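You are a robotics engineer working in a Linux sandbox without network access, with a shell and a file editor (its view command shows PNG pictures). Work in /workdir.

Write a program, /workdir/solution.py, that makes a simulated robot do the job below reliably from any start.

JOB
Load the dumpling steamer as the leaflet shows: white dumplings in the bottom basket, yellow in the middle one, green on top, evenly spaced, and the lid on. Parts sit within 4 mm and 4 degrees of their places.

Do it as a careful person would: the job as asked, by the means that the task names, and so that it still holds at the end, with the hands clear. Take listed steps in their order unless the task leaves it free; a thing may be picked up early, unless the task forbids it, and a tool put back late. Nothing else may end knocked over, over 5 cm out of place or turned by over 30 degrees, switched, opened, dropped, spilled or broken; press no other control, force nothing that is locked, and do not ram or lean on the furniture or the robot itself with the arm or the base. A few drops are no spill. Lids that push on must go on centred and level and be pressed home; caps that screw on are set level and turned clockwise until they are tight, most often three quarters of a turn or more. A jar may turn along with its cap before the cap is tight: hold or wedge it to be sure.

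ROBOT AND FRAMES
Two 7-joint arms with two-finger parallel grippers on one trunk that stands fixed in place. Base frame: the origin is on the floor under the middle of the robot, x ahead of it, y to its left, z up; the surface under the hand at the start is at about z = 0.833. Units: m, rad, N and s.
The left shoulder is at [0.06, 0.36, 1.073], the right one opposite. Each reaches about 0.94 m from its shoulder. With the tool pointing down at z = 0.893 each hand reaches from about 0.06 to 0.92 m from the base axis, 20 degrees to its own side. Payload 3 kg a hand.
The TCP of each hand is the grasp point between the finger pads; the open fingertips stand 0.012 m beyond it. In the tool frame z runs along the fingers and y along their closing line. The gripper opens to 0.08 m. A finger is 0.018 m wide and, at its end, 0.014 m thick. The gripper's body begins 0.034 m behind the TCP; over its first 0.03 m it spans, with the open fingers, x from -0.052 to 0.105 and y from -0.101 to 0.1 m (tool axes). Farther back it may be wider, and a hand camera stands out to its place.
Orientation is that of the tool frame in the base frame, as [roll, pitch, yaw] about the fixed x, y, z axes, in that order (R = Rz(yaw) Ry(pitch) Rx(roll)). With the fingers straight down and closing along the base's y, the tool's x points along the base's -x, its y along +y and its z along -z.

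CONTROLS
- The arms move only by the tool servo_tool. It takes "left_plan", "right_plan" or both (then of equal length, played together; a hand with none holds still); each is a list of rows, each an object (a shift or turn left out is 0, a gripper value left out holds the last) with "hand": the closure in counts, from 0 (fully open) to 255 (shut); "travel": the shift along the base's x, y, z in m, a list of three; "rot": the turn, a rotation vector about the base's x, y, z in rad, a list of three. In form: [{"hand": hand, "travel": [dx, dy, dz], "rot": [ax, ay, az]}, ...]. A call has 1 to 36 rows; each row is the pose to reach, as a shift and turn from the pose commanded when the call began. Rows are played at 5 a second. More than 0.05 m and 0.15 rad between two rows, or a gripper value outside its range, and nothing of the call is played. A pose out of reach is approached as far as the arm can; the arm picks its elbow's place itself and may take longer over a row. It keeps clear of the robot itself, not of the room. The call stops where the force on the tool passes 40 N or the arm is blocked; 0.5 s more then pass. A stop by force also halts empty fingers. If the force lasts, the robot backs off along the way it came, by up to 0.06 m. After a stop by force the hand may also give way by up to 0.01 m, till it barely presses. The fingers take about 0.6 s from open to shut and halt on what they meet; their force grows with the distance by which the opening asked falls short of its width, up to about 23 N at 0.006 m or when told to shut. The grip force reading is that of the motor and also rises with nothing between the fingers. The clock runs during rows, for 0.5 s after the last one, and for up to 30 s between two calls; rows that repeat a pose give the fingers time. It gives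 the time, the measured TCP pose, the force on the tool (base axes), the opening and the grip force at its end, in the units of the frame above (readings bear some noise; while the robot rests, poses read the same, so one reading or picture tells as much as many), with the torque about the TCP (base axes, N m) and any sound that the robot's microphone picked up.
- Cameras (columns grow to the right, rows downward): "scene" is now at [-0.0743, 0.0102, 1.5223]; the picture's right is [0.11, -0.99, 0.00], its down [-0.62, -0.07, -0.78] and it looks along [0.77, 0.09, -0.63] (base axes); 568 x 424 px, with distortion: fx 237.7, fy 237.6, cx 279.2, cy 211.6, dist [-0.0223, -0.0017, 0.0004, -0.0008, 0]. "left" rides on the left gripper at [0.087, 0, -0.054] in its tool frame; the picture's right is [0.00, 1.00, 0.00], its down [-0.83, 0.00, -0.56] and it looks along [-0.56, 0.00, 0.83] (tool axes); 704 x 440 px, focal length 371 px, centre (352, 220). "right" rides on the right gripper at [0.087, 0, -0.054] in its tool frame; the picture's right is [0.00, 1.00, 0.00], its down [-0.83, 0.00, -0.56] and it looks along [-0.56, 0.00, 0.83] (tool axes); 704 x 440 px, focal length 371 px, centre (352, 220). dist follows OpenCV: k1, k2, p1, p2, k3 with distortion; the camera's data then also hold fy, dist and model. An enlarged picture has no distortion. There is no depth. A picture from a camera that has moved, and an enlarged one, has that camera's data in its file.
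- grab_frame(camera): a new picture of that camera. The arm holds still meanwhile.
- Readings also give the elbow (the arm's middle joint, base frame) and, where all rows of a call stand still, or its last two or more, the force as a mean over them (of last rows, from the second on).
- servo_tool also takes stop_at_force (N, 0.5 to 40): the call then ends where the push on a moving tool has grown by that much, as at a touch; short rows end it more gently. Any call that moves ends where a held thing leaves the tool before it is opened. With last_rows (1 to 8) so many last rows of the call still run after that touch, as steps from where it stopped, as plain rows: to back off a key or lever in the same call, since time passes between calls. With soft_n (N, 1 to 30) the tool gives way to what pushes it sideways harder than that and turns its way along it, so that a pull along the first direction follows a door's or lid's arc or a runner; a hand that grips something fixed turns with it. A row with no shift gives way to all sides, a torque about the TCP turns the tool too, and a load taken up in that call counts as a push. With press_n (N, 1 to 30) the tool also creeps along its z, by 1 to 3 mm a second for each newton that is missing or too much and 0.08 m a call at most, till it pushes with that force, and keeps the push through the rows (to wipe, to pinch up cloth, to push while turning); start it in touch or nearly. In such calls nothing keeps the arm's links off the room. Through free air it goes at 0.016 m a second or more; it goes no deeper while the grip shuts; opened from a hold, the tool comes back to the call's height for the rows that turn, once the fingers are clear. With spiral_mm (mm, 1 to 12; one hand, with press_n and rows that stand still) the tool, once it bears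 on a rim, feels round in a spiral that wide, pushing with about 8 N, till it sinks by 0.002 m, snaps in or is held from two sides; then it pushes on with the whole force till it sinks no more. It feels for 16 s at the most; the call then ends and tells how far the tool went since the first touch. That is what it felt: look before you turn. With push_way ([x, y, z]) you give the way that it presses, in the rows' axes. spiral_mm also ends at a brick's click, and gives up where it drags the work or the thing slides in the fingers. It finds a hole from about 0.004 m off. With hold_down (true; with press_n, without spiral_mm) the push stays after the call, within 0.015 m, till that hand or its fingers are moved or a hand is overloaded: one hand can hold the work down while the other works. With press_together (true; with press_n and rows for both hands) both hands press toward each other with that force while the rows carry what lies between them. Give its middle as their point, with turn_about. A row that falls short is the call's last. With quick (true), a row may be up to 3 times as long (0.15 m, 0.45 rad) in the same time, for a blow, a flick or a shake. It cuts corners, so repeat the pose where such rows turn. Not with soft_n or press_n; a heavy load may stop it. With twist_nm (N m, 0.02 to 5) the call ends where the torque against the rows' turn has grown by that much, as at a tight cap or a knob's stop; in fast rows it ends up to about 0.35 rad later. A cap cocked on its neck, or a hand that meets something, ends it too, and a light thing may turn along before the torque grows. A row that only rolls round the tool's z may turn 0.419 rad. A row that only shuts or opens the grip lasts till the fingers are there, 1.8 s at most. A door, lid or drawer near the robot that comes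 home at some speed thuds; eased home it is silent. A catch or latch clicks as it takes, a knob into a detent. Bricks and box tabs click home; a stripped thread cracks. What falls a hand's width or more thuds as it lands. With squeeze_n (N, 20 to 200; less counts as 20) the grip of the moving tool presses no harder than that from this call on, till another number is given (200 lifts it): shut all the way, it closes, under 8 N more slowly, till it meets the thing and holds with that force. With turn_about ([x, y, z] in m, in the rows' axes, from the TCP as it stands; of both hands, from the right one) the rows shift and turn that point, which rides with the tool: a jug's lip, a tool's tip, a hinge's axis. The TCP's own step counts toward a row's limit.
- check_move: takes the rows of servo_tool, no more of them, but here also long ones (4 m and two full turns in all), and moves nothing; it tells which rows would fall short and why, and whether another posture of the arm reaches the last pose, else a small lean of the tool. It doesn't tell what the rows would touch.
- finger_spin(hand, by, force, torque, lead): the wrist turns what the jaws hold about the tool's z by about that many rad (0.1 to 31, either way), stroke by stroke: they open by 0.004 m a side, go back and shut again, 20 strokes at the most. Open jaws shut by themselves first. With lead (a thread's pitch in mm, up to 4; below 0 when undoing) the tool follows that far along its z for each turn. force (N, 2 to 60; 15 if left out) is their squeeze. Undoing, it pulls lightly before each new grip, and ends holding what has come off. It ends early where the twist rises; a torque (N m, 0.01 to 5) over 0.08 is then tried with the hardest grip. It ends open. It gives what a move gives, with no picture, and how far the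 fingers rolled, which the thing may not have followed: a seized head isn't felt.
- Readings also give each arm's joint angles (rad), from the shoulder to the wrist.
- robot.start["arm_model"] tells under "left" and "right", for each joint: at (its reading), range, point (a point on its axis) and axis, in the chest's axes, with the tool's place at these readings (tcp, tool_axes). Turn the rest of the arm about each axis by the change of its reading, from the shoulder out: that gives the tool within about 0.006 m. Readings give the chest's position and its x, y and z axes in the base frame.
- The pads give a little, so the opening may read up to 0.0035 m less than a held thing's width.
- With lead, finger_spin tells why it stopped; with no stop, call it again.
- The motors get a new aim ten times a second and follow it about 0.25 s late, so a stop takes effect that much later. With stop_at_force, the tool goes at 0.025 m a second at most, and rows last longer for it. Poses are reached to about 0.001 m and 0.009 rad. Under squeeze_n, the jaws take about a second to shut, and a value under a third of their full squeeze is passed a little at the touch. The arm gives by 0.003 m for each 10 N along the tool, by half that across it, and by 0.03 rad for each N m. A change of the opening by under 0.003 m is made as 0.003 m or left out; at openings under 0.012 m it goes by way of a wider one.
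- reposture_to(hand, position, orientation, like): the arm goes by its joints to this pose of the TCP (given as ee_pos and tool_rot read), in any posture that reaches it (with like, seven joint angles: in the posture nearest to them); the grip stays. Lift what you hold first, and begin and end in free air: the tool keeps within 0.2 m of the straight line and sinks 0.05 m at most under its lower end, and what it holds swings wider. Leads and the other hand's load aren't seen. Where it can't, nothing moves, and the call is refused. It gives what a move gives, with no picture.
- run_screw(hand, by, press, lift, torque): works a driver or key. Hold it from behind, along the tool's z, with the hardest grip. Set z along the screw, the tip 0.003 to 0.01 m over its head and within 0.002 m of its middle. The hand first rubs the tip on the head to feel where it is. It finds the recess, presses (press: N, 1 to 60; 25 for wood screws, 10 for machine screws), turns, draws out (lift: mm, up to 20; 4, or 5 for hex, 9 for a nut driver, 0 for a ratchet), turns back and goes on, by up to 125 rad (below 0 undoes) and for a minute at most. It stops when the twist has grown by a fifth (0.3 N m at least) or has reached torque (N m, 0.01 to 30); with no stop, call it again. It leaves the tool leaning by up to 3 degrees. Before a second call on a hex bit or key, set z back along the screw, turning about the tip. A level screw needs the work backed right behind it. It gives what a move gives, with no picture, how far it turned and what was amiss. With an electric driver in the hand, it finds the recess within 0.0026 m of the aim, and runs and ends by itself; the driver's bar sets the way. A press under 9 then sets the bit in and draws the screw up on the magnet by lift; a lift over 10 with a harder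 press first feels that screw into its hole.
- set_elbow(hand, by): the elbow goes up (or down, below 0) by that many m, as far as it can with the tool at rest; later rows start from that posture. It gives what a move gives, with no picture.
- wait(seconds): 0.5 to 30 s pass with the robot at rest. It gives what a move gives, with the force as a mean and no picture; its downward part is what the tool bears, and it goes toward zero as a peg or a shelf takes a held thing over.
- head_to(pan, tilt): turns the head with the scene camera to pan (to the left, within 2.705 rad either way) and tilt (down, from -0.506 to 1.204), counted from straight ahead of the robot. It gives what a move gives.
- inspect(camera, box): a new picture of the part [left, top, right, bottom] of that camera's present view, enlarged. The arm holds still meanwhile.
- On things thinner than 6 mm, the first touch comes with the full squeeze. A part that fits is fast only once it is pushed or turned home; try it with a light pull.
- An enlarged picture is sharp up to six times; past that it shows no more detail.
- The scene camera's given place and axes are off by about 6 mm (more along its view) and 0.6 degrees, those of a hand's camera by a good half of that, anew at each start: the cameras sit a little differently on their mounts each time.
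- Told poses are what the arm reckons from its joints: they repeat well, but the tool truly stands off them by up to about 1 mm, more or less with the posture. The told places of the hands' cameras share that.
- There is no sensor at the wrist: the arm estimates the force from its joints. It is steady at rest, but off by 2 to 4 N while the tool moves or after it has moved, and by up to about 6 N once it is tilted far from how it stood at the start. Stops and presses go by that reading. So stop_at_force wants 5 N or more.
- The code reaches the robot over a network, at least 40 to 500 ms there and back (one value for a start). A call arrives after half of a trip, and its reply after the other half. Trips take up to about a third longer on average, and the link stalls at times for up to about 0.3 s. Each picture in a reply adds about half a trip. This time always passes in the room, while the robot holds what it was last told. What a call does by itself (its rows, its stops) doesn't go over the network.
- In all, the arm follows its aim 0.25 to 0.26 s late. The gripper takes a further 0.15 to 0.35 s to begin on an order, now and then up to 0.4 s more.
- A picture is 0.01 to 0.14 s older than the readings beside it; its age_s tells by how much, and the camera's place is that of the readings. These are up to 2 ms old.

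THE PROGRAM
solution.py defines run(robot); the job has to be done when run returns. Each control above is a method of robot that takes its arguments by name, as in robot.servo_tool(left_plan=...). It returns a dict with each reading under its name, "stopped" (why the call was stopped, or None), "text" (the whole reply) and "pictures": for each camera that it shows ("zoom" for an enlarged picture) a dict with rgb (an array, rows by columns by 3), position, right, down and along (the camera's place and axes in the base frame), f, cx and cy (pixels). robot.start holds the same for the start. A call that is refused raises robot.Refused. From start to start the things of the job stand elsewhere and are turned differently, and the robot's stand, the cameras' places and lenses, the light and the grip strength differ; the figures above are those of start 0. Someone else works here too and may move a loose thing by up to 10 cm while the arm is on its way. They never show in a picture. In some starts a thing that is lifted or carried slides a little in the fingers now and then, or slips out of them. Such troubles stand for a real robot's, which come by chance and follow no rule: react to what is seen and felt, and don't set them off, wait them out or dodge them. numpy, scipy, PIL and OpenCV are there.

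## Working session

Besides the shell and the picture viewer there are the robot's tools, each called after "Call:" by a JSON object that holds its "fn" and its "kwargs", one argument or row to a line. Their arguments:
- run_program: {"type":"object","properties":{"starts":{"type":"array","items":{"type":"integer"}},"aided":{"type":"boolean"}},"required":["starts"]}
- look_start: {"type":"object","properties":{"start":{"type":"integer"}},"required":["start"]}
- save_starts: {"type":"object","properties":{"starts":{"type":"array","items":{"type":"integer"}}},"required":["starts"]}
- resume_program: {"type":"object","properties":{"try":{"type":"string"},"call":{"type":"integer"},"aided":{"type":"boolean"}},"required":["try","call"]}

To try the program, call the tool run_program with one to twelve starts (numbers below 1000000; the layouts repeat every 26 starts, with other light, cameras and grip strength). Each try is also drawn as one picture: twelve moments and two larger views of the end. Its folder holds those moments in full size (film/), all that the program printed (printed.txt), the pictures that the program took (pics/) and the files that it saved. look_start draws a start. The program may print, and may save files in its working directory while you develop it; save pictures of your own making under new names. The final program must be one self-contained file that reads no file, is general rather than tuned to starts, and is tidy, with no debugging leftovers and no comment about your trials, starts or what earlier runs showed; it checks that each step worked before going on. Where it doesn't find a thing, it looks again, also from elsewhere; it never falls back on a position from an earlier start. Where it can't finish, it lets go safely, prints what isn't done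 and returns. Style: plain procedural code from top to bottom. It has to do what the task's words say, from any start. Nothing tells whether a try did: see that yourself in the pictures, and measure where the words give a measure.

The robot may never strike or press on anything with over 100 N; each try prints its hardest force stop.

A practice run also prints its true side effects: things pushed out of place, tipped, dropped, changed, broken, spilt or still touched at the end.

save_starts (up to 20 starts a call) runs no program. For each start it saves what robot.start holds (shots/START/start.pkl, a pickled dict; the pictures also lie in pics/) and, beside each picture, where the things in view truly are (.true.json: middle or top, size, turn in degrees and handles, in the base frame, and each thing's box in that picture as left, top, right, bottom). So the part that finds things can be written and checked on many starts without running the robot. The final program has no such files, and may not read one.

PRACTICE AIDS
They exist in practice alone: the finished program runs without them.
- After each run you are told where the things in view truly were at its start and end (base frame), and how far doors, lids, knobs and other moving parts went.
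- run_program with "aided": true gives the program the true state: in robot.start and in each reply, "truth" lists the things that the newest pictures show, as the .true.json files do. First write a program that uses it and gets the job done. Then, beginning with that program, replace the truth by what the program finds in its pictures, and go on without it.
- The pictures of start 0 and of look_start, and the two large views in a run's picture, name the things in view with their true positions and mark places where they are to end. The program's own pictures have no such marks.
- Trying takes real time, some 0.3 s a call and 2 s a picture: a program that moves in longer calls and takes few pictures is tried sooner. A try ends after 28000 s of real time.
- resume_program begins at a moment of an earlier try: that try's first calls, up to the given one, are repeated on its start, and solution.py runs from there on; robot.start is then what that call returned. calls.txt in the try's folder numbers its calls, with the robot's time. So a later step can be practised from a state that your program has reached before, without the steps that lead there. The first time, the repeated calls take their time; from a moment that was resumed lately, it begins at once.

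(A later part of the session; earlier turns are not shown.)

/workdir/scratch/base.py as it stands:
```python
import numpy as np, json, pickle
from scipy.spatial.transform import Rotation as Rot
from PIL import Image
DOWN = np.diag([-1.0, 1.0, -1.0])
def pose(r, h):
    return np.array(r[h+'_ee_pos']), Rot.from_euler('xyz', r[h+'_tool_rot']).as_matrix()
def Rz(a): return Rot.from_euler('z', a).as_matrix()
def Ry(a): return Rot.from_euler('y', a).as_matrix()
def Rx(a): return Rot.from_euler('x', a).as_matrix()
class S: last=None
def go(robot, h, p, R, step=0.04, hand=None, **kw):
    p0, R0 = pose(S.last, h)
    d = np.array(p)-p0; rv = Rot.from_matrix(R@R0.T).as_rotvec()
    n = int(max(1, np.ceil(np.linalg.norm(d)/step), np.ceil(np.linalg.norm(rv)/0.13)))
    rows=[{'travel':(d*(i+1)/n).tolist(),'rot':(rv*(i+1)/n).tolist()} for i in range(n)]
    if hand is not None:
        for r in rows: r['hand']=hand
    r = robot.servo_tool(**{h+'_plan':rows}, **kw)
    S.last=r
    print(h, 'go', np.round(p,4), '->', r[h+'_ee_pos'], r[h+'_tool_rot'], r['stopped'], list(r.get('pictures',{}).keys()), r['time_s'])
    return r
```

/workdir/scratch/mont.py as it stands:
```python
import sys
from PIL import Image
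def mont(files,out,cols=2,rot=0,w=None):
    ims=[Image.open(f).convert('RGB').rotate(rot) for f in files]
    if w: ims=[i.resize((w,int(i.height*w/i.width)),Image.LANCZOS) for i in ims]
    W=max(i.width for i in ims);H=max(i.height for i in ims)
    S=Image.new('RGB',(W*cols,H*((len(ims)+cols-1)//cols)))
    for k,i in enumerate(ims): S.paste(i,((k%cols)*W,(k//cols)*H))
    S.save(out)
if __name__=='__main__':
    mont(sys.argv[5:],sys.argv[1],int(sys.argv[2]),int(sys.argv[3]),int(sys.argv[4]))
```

View /workdir/scratch/a.png

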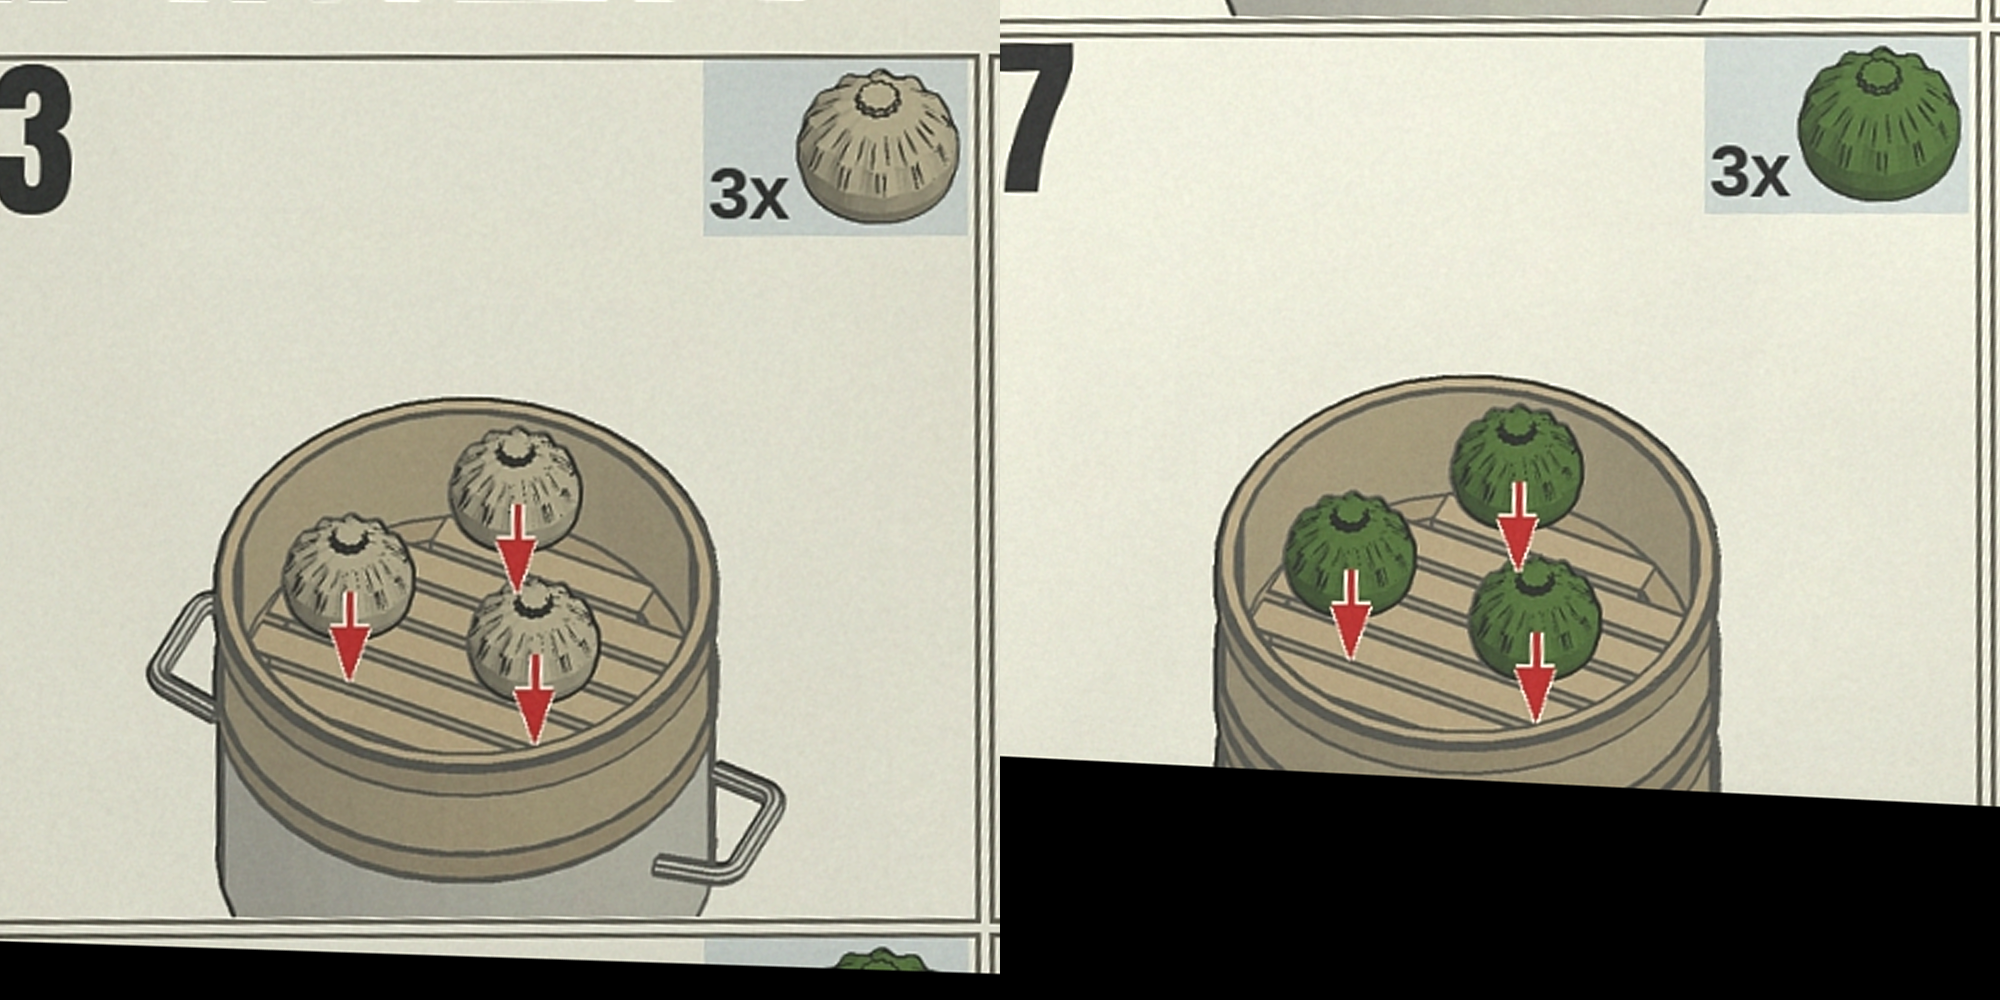

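```bash
cd /workdir && cat >> scratch/base.py <<'E'
def proj(pic,P):
    d=np.array(P)-pic['position']; z=d@pic['along']
    return pic['cx']+pic['f']*(d@pic['right'])/z, pic['cy']+pic['f']*(d@pic['down'])/z
def zoom(robot,cam,pic,P,w,name):
    W,H=(568,424) if cam=='scene' else (704,440)
    u,v=proj(pic,P); h=w*H/W
    l=float(np.clip(u-w/2,0,W-w)); t=float(np.clip(v-h/2,0,H-h))
    r=robot.inspect(camera=cam,box=[int(l),int(t),int(l+w),int(t+h)])
    z=r['pictures']['zoom']; Image.fromarray(z['rgb']).save(name+'.png'); pickle.dump(z,open(name+'.pkl','wb'))
    return z
def snap(robot,cam,name,show=None):
    r=robot.grab_frame(camera=cam); pic=r['pictures'][cam]
    pic['reply']={k:v for k,v in r.items() if k!='pictures'}
    Image.fromarray(pic['rgb']).save(name+'.png'); pickle.dump(pic,open(name+'.pkl','wb'))
    if show: print('   truth',[(t['name'],t['centre'],t['yaw'],t['tilt'],t['foot_top_z']) for t in r['truth'] if show in t['name']])
    return pic
def grip(robot,h,c,rows=3,**kw):
    r=robot.servo_tool(**{h+'_plan':[{'hand':c}]*rows},**kw); S.last=r
    print(h,'grip',c,'asked %.4f'%(0.08*(1-c/255)),'->',r[h+'_opening'],r[h+'_finger_force'],r[h+'_wrist_force'],r['stopped'],r['time_s'])
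    return r
def tool(yaw,tilt=0.0): return Rz(yaw)@Ry(-tilt)@DOWN
E
cat scratch/base.py > solution.py; cat >> solution.py <<'E'
def run(robot):
    S.last=robot.start
    h='right'
    grip(robot,h,90)
    go(robot,h,[0.6,-0.188,0.92],DOWN)
    snap(robot,h,'d_hover')
    go(robot,h,[0.6,-0.188,0.857],DOWN,step=0.015)
    snap(robot,h,'d_at')
    for c in (120,130,134,138,141,144,147,150):
        r=grip(robot,h,c)
    print(r['text'])
    go(robot,h,[0.6,-0.188,0.90],DOWN,step=0.015)
    snap(robot,h,'d_held','green')
    go(robot,h,[0.6,-0.188,0.8575],DOWN,step=0.015)
    grip(robot,h,90)
    go(robot,h,[0.6,-0.188,0.92],DOWN)
    go(robot,h,[0.6,-0.122,0.92],DOWN)
    go(robot,h,[0.6,-0.122,0.857],DOWN,step=0.015)
    r=grip(robot,h,255,6); print(r['text'])
    snap(robot,h,'d_hard','yellow')
    grip(robot,h,90)
    go(robot,h,[0.6,-0.122,0.92],DOWN)
    snap(robot,h,'d_after','yellow')
    go(robot,h,[0.5,-0.3,1.1],DOWN)
    h='left'
    grip(robot,h,150)
    R=tool(-np.pi/2)
    go(robot,h,[0.665-0.068,0.23,0.95],R)
    snap(robot,h,'b_hover')
    go(robot,h,[0.665-0.068,0.23,0.875],R,step=0.015,stop_at_force=8)
    r=grip(robot,h,255,6)
    snap(robot,h,'b_grip','basket')
    go(robot,h,[0.665-0.068,0.23,0.99],R,step=0.015)
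    r=robot.wait(seconds=1); print(r['text'])
    snap(robot,h,'b_held','basket')
    go(robot,'right',[0.66,-0.03,0.99],tool(np.pi/2,0.7))
    p=snap(robot,'right','b_side','basket')
    zoom(robot,'right',p,[0.64,0.23,0.99],352,'b_side_z')
    go(robot,'right',[0.5,-0.3,1.1],DOWN)
    p=snap(robot,'scene','sc')
    zoom(robot,'scene',p,[0.62,0.23,1.02],95,'b_scene')
    zoom(robot,'scene',p,[0.5,-0.3,1.15],95,'r_scene')
    R=tool(-np.pi/2+0.5)
    T=np.array([0.76,0.065,0])-0.068*np.array([np.cos(0.5),np.sin(0.5),0])
    R=tool(-np.pi/2-0.5)
    T=np.array([0.76,0.065,0])-0.068*np.array([np.cos(-0.5),np.sin(-0.5),0])
    go(robot,h,T+[0,0,0.99],R,step=0.02)
    snap(robot,h,'b_over','basket')
    go(robot,h,T+[0,0,0.95],R,step=0.02)
    snap(robot,h,'b_over2','basket')
    r=go(robot,h,T+[0,0,0.925],R,step=0.004,stop_at_force=6); print(r['text'])
    snap(robot,h,'b_set','basket')
    grip(robot,h,150)
    go(robot,h,T+[0,0,1.05],R,step=0.02)
    snap(robot,h,'b_done','a')
E
```

```text
(no output)
```

Call:
{"fn": "run_program", "kwargs": {
  "starts": [0],
  "aided": true
}}

```text
start 0: the program ran to its end; ended at 84 s after 51 calls; force stops 0; side effects: ds yellow0 broken; picture: runs/006_start0/film.png
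truly, at the start (base frame, m): bamboo basket middle [0.665, 0.23, 0.861], turned -90.0 degrees; white dumpling middle [0.625, 0.011, 0.847], turned 100.0 degrees; white dumpling middle [0.666, -0.122, 0.855], turned -50.0 degrees; white dumpling middle [0.732, -0.188, 0.855], turned -10.0 degrees; bamboo basket middle [0.84, 0.23, 0.861], turned -55.0 degrees; yellow dumpling middle [0.6, -0.122, 0.855], turned -90.0 degrees; yellow dumpling middle [0.666, -0.188, 0.855], turned -50.0 degrees; yellow dumpling middle [0.732, -0.056, 0.855], turned -10.0 degrees; bamboo basket middle [0.743, 0.385, 0.861], turned -22.0 degrees; green dumpling middle [0.6, -0.188, 0.855], turned -90.0 degrees; green dumpling middle [0.666, -0.056, 0.855], turned -50.0 degrees; green dumpling middle [0.732, -0.122, 0.855], turned -10.0 degrees; bamboo lid middle [0.912, -0.176, 0.854], turned 155.0 degrees; dumpling board middle [0.666, -0.122, 0.837], turned -90.0 degrees; steamer pot middle [0.76, 0.065, 0.868], turned 0.0 degrees
truly, at the end (base frame, m): bamboo basket middle [0.761, 0.064, 0.924], turned -118.0 degrees; white dumpling middle [0.625, 0.011, 0.847], turned 100.0 degrees; white dumpling middle [0.666, -0.122, 0.855], turned -50.0 degrees; white dumpling middle [0.732, -0.188, 0.855], turned -10.0 degrees; bamboo basket middle [0.84, 0.23, 0.861], turned -55.0 degrees; yellow dumpling middle [0.6, -0.121, 0.855], turned -90.0 degrees; yellow dumpling middle [0.666, -0.188, 0.855], turned -50.0 degrees; yellow dumpling middle [0.732, -0.056, 0.855], turned -10.0 degrees; bamboo basket middle [0.743, 0.385, 0.861], turned -22.0 degrees; green dumpling middle [0.601, -0.187, 0.855], turned -90.0 degrees; green dumpling middle [0.666, -0.056, 0.855], turned -50.0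 degrees; green dumpling middle [0.732, -0.122, 0.855], turned -10.0 degrees; bamboo lid middle [0.912, -0.176, 0.854], turned 155.0 degrees; steamer pot middle [0.76, 0.065, 0.868], turned 0.0 degrees; dumpling board middle [0.666, -0.122, 0.837], turned -90.0 degrees; steamer leaflet middle [1.08, 0.159, 0.966], turned -84.0 degrees
truly, parts that move: middle fridge door turns from 0 (shut) to 105 (open) degrees: 0 at the start, 0 to 0 on the way, 0 at the end
ket', [0.84, 0.23, 0.861], -55.0, 0, [0.833, 0.889]), ('bamboo basket', [0.743, 0.385, 0.861], -22.0, 0, [0.833, 0.889])]
left go [0.7003 0.0976 0.95  ] -> [0.7003, 0.0974, 0.9502] [-3.14, 0.001, 1.075] None [] 76.5
   truth [('bamboo basket', [0.761, 0.065, 0.936], -118.0, 1, [0.907, 0.965]), ('bamboo basket', [0.84, 0.23, 0.861], -55.0, 0, [0.833, 0.889]), ('bamboo basket', [0.743, 0.385, 0.861], -22.0, 0, [0.833, 0.889])]
left go [0.7003 0.0976 0.925 ] -> [0.7013, 0.0974, 0.9377] [3.136, 0.0, 1.068] stopped in row 6 (left hand): the force on the tool changed by as much as was asked; the commanded pose now lies on the row's line, as far along as the tool got [] 79.2
time_s: 79.2
left_ee_pos: [0.7013, 0.0974, 0.9377]
left_tool_rot: [3.136, 0.0, 1.068]
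left_wrist_force: [0.3, -1.7, 1.3]
left_ft_torque: [0.08, 0.13, 0.05]
left_opening: 0.0059
left_finger_force: 23.0
left_joint angles: [0.253, 0.579, 0.162, 1.599, -0.108, 0.967, -1.623]
left_elbow: [0.29, 0.2872, 1.2932]
right_ee_pos: [0.5, -0.2998, 1.0994]
right_tool_rot: [-3.136, -0.003, 3.134]
right_wrist_force: [-0.8, 1.9, -0.6]
right_ft_torque: [-0.16, 0.06, 0.03]
right_opening: 0.0522
right_finger_force: 0.0
right_joint angles: [0.101, -0.332, 0.033, 2.349, 0.007, 1.127, 0.136]
right_elbow: [0.035, -0.3599, 1.399]
left joints allow a turn about the tool's z of: [2.269, -4.189]
chest position: [0.0, -0.0, 1.0729]
chest axes: [[1.0, 0.0, 0.0], [0.0, 1.0, 0.0], [0.0, 0.0, 1.0]]
head pan, tilt: [0.113, 0.679]
stopped in row 6 (left hand): the force on the tool changed by as much as was asked; the commanded pose now lies on the row's line, as far along as the tool got
   truth [('bamboo basket', [0.762, 0.064, 0.924], -118.0, 0, [0.896, 0.952]), ('bamboo basket', [0.84, 0.23, 0.861], -55.0, 0, [0.833, 0.889]), ('bamboo basket', [0.743, 0.385, 0.861], -22.0, 0, [0.833, 0.889])]
left grip 150 asked 0.0329 -> 0.0329 0.1 [2.5, -0.8, 0.9] None 81.6
left go [0.7003 0.0976 1.05  ] -> [0.7, 0.0979, 1.0496] [-3.136, -0.004, 1.067] None [] 83.7
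   truth [('bamboo basket', [0.761, 0.064, 0.924], -118.0, 0, [0.896, 0.952]), ('bamboo basket', [0.84, 0.23, 0.861], -55.0, 0, [0.833, 0.889]), ('bamboo basket', [0.743, 0.385, 0.861], -22.0, 0, [0.833, 0.889]), ('bamboo lid', [0.912, -0.176, 0.854], 155.0, 0, [0.833, 0.876]), ('steamer pot', [0.76, 0.065, 0.868], 0.0, 0, [0.833, 0.903]), ('dumpling board', [0.666, -0.122, 0.837], -90.0, 0, [0.833, 0.841]), ('steamer leaflet', [1.08, 0.159, 0.966], -84.0, 0, [0.833, 1.098])]
```

```bash
cd /workdir && d=runs/006_start0; grep -E "^(right|left) (grip|go)|truth" $d/printed.txt | cut -c1-260; python3 scratch/mont.py scratch/m1.png 3 0 600 $d/{d_hover,d_at,d_held,d_hard,d_after,b_hover,b_grip,b_held,b_over,b_over2,b_set,b_done}.png;  python3 scratch/mont.py scratch/m2.png 2 0 0 $d/{b_side,b_side_z,b_scene,r_scene}.png
```

```text
right grip 90 asked 0.0518 -> 0.0521 0.0 [0.3, 0.2, 0.3] None 1.7
right go [ 0.6   -0.188  0.92 ] -> [0.5998, -0.189, 0.9201] [3.141, 0.0, 3.14] None [] 4.5
right go [ 0.6   -0.188  0.857] -> [0.5999, -0.1879, 0.8575] [3.141, 0.0, 3.14] None [] 6.9
right grip 120 asked 0.0424 -> 0.042 0.1 [-0.5, -0.2, -0.6] None 9.8
right grip 130 asked 0.0392 -> 0.039 0.0 [-0.4, -0.2, -0.6] None 11.2
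right grip 134 asked 0.0380 -> 0.039 0.0 [-0.3, -0.3, -0.4] None 12.6
right grip 138 asked 0.0367 -> 0.0363 0.0 [-0.6, 0.2, -1.1] None 14.0
right grip 141 asked 0.0358 -> 0.0363 0.2 [-0.6, 0.3, -0.9] None 20.2
right grip 144 asked 0.0348 -> 0.0331 2.6 [-0.6, 0.3, -1.1] stopped in row 2 (right hand): the held thing left the tool; the commanded pose is now the measured one 21.5
right grip 147 asked 0.0339 -> 0.034 1.5 [-0.6, 0.2, -0.9] stopped in row 3 (right hand): the held thing left the tool; the commanded pose is now the measured one 23.6
right grip 150 asked 0.0329 -> 0.0295 13.6 [-0.6, 0.4, -0.9] stopped in row 3 (right hand): the held thing left the tool; the commanded pose is now the measured one 24.9
right go [ 0.6   -0.188  0.9  ] -> [0.5997, -0.1881, 0.9002] [3.141, 0.0, 3.14] None [] 26.4
   truth [('green dumpling', [0.6, -0.187, 0.898], -90.0, 0, [0.884, 0.912]), ('green dumpling', [0.666, -0.056, 0.855], -50.0, 0, [0.841, 0.869]), ('green dumpling', [0.732, -0.122, 0.855], -10.0, 0, [0.841, 0.869])]
right go [ 0.6    -0.188   0.8575] -> [0.6006, -0.188, 0.8571] [3.141, 0.0, 3.141] None [] 28.4
right grip 90 asked 0.0518 -> 0.0517 0.0 [-0.3, 0.9, 0.3] None 30.2
right go [ 0.6   -0.188  0.92 ] -> [0.5998, -0.1878, 0.9203] [3.141, 0.0, 3.14] None [] 31.4
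right go [ 0.6   -0.122  0.92 ] -> [0.6, -0.1222, 0.92] [-3.14, 0.0, -3.136] None [] 32.5
right go [ 0.6   -0.122  0.857] -> [0.5995, -0.122, 0.8568] [3.142, -0.002, 3.138] None [] 34.3
right grip 255 asked 0.0000 -> 0.0217 23.3 [-1.1, 0.9, 0.2] None 36.9
   truth [('yellow dumpling', [0.6, -0.121, 0.855], -90.0, 0, [0.841, 0.869]), ('yellow dumpling', [0.666, -0.188, 0.855], -50.0, 0, [0.841, 0.869]), ('yellow dumpling', [0.732, -0.056, 0.855], -10.0, 0, [0.841, 0.869])]
right grip 90 asked 0.0518 -> 0.0522 0.0 [-0.7, 1.0, 0.1] None 39.8
right go [ 0.6   -0.122  0.92 ] -> [0.5999, -0.1219, 0.9199] [3.142, -0.002, 3.138] None [] 41.0
   truth [('yellow dumpling', [0.6, -0.121, 0.855], -90.0, 0, [0.841, 0.869]), ('yellow dumpling', [0.666, -0.188, 0.855], -50.0, 0, [0.841, 0.869]), ('yellow dumpling', [0.732, -0.056, 0.855], -10.0, 0, [0.841, 0.869])]
right go [ 0.5 -0.3  1.1] -> [0.5006, -0.3002, 1.0992] [3.138, 0.004, -3.136] None [] 43.8
left grip 150 asked 0.0329 -> 0.0329 0.1 [1.7, 0.1, -0.3] None 46.0
left go [0.597 0.23  0.95 ] -> [0.5969, 0.2297, 0.9503] [-3.14, -0.002, 1.566] None [] 49.4
left go [0.597 0.23  0.875] -> [0.5972, 0.2304, 0.8744] [-3.138, -0.001, 1.569] None [] 53.8
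left grip 255 asked 0.0000 -> 0.0059 23.3 [1.8, -1.6, 1.4] None 56.2
   truth [('bamboo basket', [0.666, 0.23, 0.861], -89.0, 0, [0.833, 0.889]), ('bamboo basket', [0.84, 0.23, 0.861], -55.0, 0, [0.833, 0.889]), ('bamboo basket', [0.743, 0.385, 0.861], -22.0, 0, [0.833, 0.889])]
left go [0.597 0.23  0.99 ] -> [0.5973, 0.2298, 0.9905] [-3.136, 0.004, 1.569] None [] 59.2
   truth [('bamboo basket', [0.666, 0.23, 0.976], -90.0, 1, [0.946, 1.005]), ('bamboo basket', [0.84, 0.23, 0.861], -55.0, 0, [0.833, 0.889]), ('bamboo basket', [0.743, 0.385, 0.861], -22.0, 0, [0.833, 0.889])]
right go [ 0.66 -0.03  0.99] -> [0.6598, -0.0301, 0.9908] [-3.14, 0.705, -1.567] None [] 65.1
   truth [('bamboo basket', [0.666, 0.23, 0.975], -90.0, 1, [0.946, 1.005]), ('bamboo basket', [0.84, 0.23, 0.861], -55.0, 0, [0.833, 0.889]), ('bamboo basket', [0.743, 0.385, 0.861], -22.0, 0, [0.833, 0.889])]
right go [ 0.5 -0.3  1.1] -> [0.4999, -0.2999, 1.0995] [-3.136, -0.002, 3.134] None [] 70.2
left go [0.7003 0.0976 0.99  ] -> [0.7001, 0.098, 0.9894] [3.137, -0.002, 1.073] None [] 74.7
   truth [('bamboo basket', [0.761, 0.065, 0.976], -118.0, 0, [0.947, 1.004]), ('bamboo basket', [0.84, 0.23, 0.861], -55.0, 0, [0.833, 0.889]), ('bamboo basket', [0.743, 0.385, 0.861], -22.0, 0, [0.833, 0.889])]
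left go [0.7003 0.0976 0.95  ] -> [0.7003, 0.0974, 0.9502] [-3.14, 0.001, 1.075] None [] 76.5
   truth [('bamboo basket', [0.761, 0.065, 0.936], -118.0, 1, [0.907, 0.965]), ('bamboo basket', [0.84, 0.23, 0.861], -55.0, 0, [0.833, 0.889]), ('bamboo basket', [0.743, 0.385, 0.861], -22.0, 0, [0.833, 0.889])]
left go [0.7003 0.0976 0.925 ] -> [0.7013, 0.0974, 0.9377] [3.136, 0.0, 1.068] stopped in row 6 (left hand): the force on the tool changed by as much as was asked; the commanded pose now lies on the row's line, as far along as the tool got [] 79.2
   truth [('bamboo basket', [0.762, 0.064, 0.924], -118.0, 0, [0.896, 0.952]), ('bamboo basket', [0.84, 0.23, 0.861], -55.0, 0, [0.833, 0.889]), ('bamboo basket', [0.743, 0.385, 0.861], -22.0, 0, [0.833, 0.889])]
left grip 150 asked 0.0329 -> 0.0329 0.1 [2.5, -0.8, 0.9] None 81.6
left go [0.7003 0.0976 1.05  ] -> [0.7, 0.0979, 1.0496] [-3.136, -0.004, 1.067] None [] 83.7
   truth [('bamboo basket', [0.761, 0.064, 0.924], -118.0, 0, [0.896, 0.952]), ('bamboo basket', [0.84, 0.23, 0.861], -55.0, 0, [0.833, 0.889]), ('bamboo basket', [0.743, 0.385, 0.861], -22.0, 0, [0.833, 0.889]), ('bamboo lid', [0.912, -0.176, 0.854], 155.0, 0
```

View /workdir/scratch/m1.png

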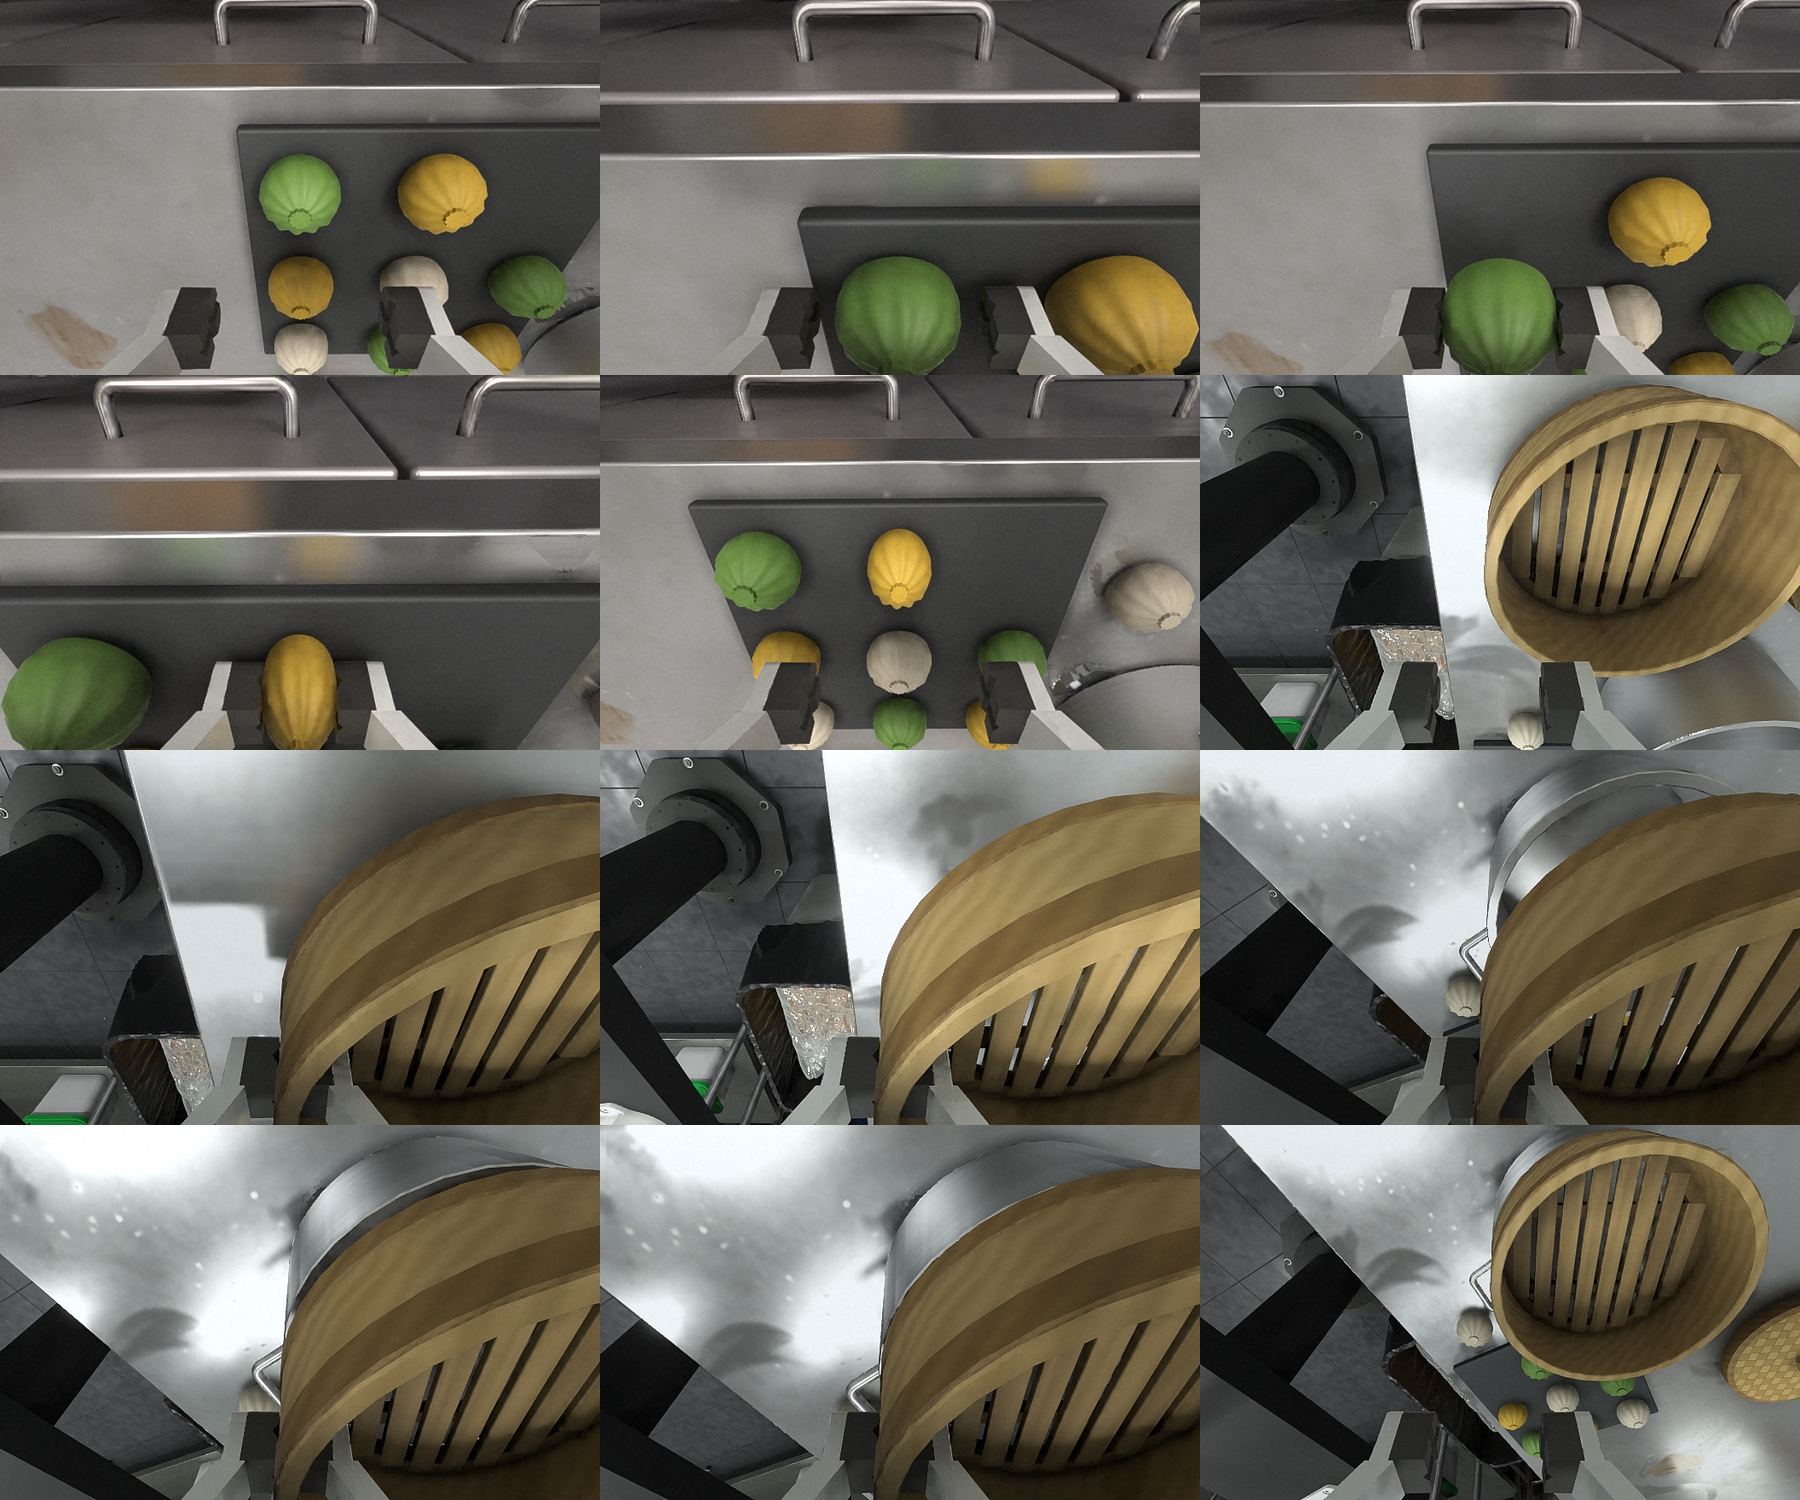

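View /workdir/scratch/m2.png

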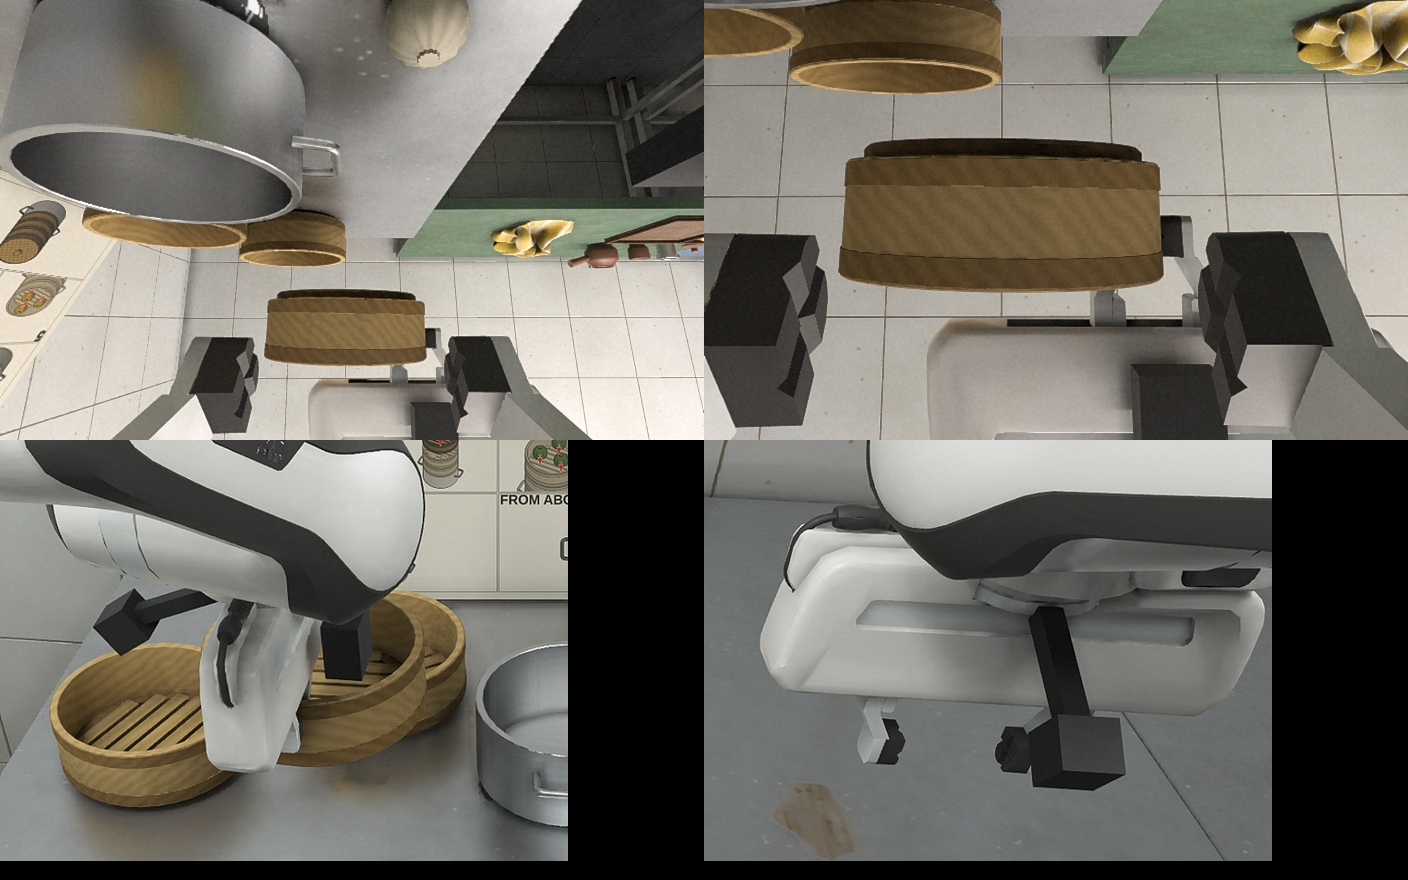

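```bash
cd /workdir && cat scratch/base.py > solution.py; cat >> solution.py <<'E'
def run(robot):
    S.last=robot.start
    grip(robot,'left',124)
    go(robot,'left',[0.58,0.15,1.05],tool(0))
    go(robot,'right',[0.58,-0.05,1.10],tool(np.pi/2,0.9))
    for k,y in enumerate((0,np.pi/2,-np.pi/2)):
        r=go(robot,'left',[0.58,0.15,1.0],tool(y))
        p=snap(robot,'right',f'g{k}')
        zoom(robot,'right',p,[0.58,0.15,1.03],352,f'g{k}z')
        if k==1: go(robot,'left',[0.58,0.15,1.0],tool(0))
    go(robot,'left',[0.55,0.3,1.1],tool(0))
    go(robot,'right',[0.58,-0.15,1.05],tool(0))
    h='right'
    ds=[t for t in robot.start['truth'] if 'dumpling' in t['name'] and 'board' not in t['name'] and t['centre'][2]>0.853]
    ds.sort(key=lambda t:t['centre'][0])
    for t,(w,dz) in zip(ds,[(34.5,16),(33.5,16),(32.5,16),(31.5,16),(30.5,16),(33,19),(33,22),(33,25)]):
        print('---',t['name'],t['centre'],w,dz)
        x,y,_=t['centre']; z=0.841+dz/1000
        grip(robot,h,110)
        go(robot,h,[x,y,0.91],DOWN)
        go(robot,h,[x,y,z],DOWN,step=0.02)
        grip(robot,h,int(round(255*(1-w/80))),1)
        r=robot.wait(seconds=1); print(r[h+'_opening'],r[h+'_finger_force'])
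        r=go(robot,h,[x,y,z+0.06],DOWN,step=0.02);print(r[h+'_opening'],r[h+'_finger_force'])
        r=go(robot,h,[x-0.1,y,z+0.1],DOWN,step=0.04);print(r[h+'_opening'],r[h+'_finger_force'])
        r=go(robot,h,[x,y,z+0.06],DOWN,step=0.04);print(r[h+'_opening'],r[h+'_finger_force'])
        r=robot.grab_frame(camera=h); print([(u['centre'],u['tilt'],u['size']) for u in r['truth'] if u['centre'][2]>0.88 and 'dumpl' in u['name']], r[h+'_ee_pos'])
        go(robot,h,[x,y,z+0.001],DOWN,step=0.02)
        grip(robot,h,110,1)
        go(robot,h,[x,y,0.91],DOWN)
    go(robot,h,[0.72,-0.12,1.0],tool(0,-0.3))
    p=snap(robot,h,'after','dumpling')
    zoom(robot,h,p,[0.666,-0.122,0.855],440,'afterz')
E
```

```text
(no output)
```

Call:
{"fn": "run_program", "kwargs": {
  "starts": [0],
  "aided": true
}}

```text
start 0: the program crashed; ended at 42 s after 24 calls; force stops 0; side effects: ds yellow0 is still touched; picture: runs/007_start0/film.png
truly, at the start (base frame, m): bamboo basket middle [0.665, 0.23, 0.861], turned -90.0 degrees; white dumpling middle [0.625, 0.011, 0.847], turned 100.0 degrees; white dumpling middle [0.666, -0.122, 0.855], turned -50.0 degrees; white dumpling middle [0.732, -0.188, 0.855], turned -10.0 degrees; bamboo basket middle [0.84, 0.23, 0.861], turned -55.0 degrees; yellow dumpling middle [0.6, -0.122, 0.855], turned -90.0 degrees; yellow dumpling middle [0.666, -0.188, 0.855], turned -50.0 degrees; yellow dumpling middle [0.732, -0.056, 0.855], turned -10.0 degrees; bamboo basket middle [0.743, 0.385, 0.861], turned -22.0 degrees; green dumpling middle [0.6, -0.188, 0.855], turned -90.0 degrees; green dumpling middle [0.666, -0.056, 0.855], turned -50.0 degrees; green dumpling middle [0.732, -0.122, 0.855], turned -10.0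 degrees; bamboo lid middle [0.912, -0.176, 0.854], turned 155.0 degrees; dumpling board middle [0.666, -0.122, 0.837], turned -90.0 degrees; steamer pot middle [0.76, 0.065, 0.868], turned 0.0 degrees
truly, at the end (base frame, m): bamboo basket middle [0.665, 0.23, 0.861], turned -90.0 degrees; white dumpling middle [0.625, 0.011, 0.847], turned 100.0 degrees; white dumpling middle [0.666, -0.122, 0.855], turned -50.0 degrees; white dumpling middle [0.732, -0.188, 0.855], turned -10.0 degrees; bamboo basket middle [0.84, 0.23, 0.861], turned -55.0 degrees; yellow dumpling middle [0.6, -0.122, 0.914], turned -89.0 degrees; yellow dumpling middle [0.666, -0.188, 0.855], turned -50.0 degrees; yellow dumpling middle [0.732, -0.056, 0.855], turned -10.0 degrees; bamboo basket middle [0.743, 0.385, 0.861], turned -22.0 degrees; green dumpling middle [0.6, -0.188, 0.855], turned -90.0 degrees; green dumpling middle [0.666, -0.056, 0.855], turned -50.0 degrees; green dumpling middle [0.732, -0.122, 0.855], turned -10.0 degrees; bamboo lid middle [0.912, -0.176, 0.854], turned 155.0 degrees; dumpling board middle [0.666, -0.122, 0.837], turned -90.0 degrees; steamer pot middle [0.76, 0.065, 0.868], turned 0.0 degrees
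left grip 124 asked 0.0411 -> 0.041 0.1 [0.0, 0.1, 0.0] None 1.5
left go [0.58 0.15 1.05] -> [0.5797, 0.1497, 1.0503] [-3.141, -0.002, -3.141] None [] 2.9
right go [ 0.58 -0.05  1.1 ] -> [0.581, -0.0498, 1.1] [-3.137, 0.902, -1.566] None [] 6.6
left go [0.58 0.15 1.  ] -> [0.5806, 0.1497, 1.0005] [-3.141, 0.0, -3.141] None [] 7.8
left go [0.58 0.15 1.  ] -> [0.58, 0.1498, 1.0001] [-3.14, 0.004, -1.567] None [] 12.5
left go [0.58 0.15 1.  ] -> [0.5798, 0.1498, 1.0] [3.135, -0.003, 3.137] None [] 17.2
left go [0.58 0.15 1.  ] -> [0.5801, 0.1497, 0.9994] [-3.135, -0.005, 1.566] None [] 20.6
left go [0.55 0.3  1.1 ] -> [0.5495, 0.3003, 1.1003] [3.14, 0.004, -3.135] None [] 25.4
right go [ 0.58 -0.15  1.05] -> [0.5806, -0.1496, 1.0509] [3.136, -0.003, 3.14] None [] 29.1
--- yellow dumpling [0.6, -0.122, 0.855] 34.5 16
right grip 110 asked 0.0455 -> 0.046 0.2 [-0.9, 0.1, -1.4] None 30.9
right go [ 0.6   -0.122  0.91 ] -> [0.6003, -0.1225, 0.909] [-3.136, 0.0, -3.138] None [] 32.6
right go [ 0.6   -0.122  0.857] -> [0.5996, -0.1216, 0.8582] [3.138, -0.002, -3.14] None [] 34.0
right grip 145 asked 0.0345 -> 0.0348 1.4 [-1.2, 0.2, -0.7] None 35.4
0.0348 1.6
right go [ 0.6   -0.122  0.917] -> [0.5998, -0.1219, 0.9173] [3.136, 0.005, -3.14] None [] 38.6
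0.0348 1.9
right go [ 0.5   -0.122  0.957] -> [0.5003, -0.1215, 0.9564] [-3.138, 0.003, -3.14] None [] 40.0
0.0348 1.3
right go [ 0.6   -0.122  0.917] -> [0.6003, -0.1232, 0.9172] [-3.136, -0.009, -3.138] None [] 41.5
0.0348 1.4
Traceback (most recent call last):
  File "solution.py", line 69, in run
    r=robot.grab_frame(camera=h); print([(u['centre'],u['tilt'],u['size']) for u in r['truth'] if u['centre'][2]>0.88 and 'dumpl' in u['name']], r[h+'_ee_pos'])
                                                                                                                                                 ~^^^^^^^^^^^^^
KeyError: 'right_ee_pos'
```

```bash
cd /workdir && d=runs/007_start0; python3 - <<'E'
import pickle, numpy as np, cv2
from PIL import Image, ImageDraw
d='/workdir/runs/007_start0/'
def proj(pic,P):
    D=np.array(P)-pic['position']; z=D@pic['along']
    return np.stack([pic['cx']+pic['f']*(D@pic['right'])/z, pic['cy']+pic['f']*(D@pic['down'])/z],-1)
print({k:v for k,v in pickle.load(open(d+'g0.pkl','rb'))['reply'].items() if k!='truth'})
S=Image.new('RGB',(1200,1500))
for k in range(3):
    z=pickle.load(open(d+f'g{k}z.pkl','rb'))
    X,Z=np.meshgrid(0.58+np.arange(-600,600)*0.0002,1.08-np.arange(500)*0.0002)
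    P=np.stack([X,0*X+0.15,Z],-1)
    uv=(proj(z,P)-0.5).astype(np.float32)
    im=Image.fromarray(cv2.remap(z['rgb'],uv[...,0],uv[...,1],cv2.INTER_CUBIC)).point(lambda v:int(255*(v/255)**0.7))
    D=ImageDraw.Draw(im)
    for i in range(0,1200,50): D.line([(i,0),(i,500)],fill=(0,255,255) if i!=600 else (255,0,0),width=1); D.text((i+2,2),str((i-600)//5),fill=(255,0,0))
    for j in range(0,500,50): D.line([(0,j),(1200,j)],fill=(0,255,255) if j!=400 else (255,0,0),width=1); D.text((2,j+2),str(80-j//5),fill=(255,0,0))
    S.paste(im,(0,500*k)); print(z['position'])
S.save('/workdir/scratch/a.png')
E
python3 - <<'E'
s=open('/workdir/solution.py').read()
s=s.replace(", r[h+'_ee_pos'])\n        go(",", S.last[h+'_ee_pos'])\n        go(")
a=s.index("    grip(robot,'left',124)"); b=s.index("    h='right'")
s=s[:a]+s[b:]
open('/workdir/solution.py','w').write(s)
E
```

```text
{'stopped': None, 'text': 'taken', 'taken': ''}
[ 0.5793 -0.1463  1.0638]
[ 0.5793 -0.1463  1.0638]
[ 0.5793 -0.1463  1.0638]
```

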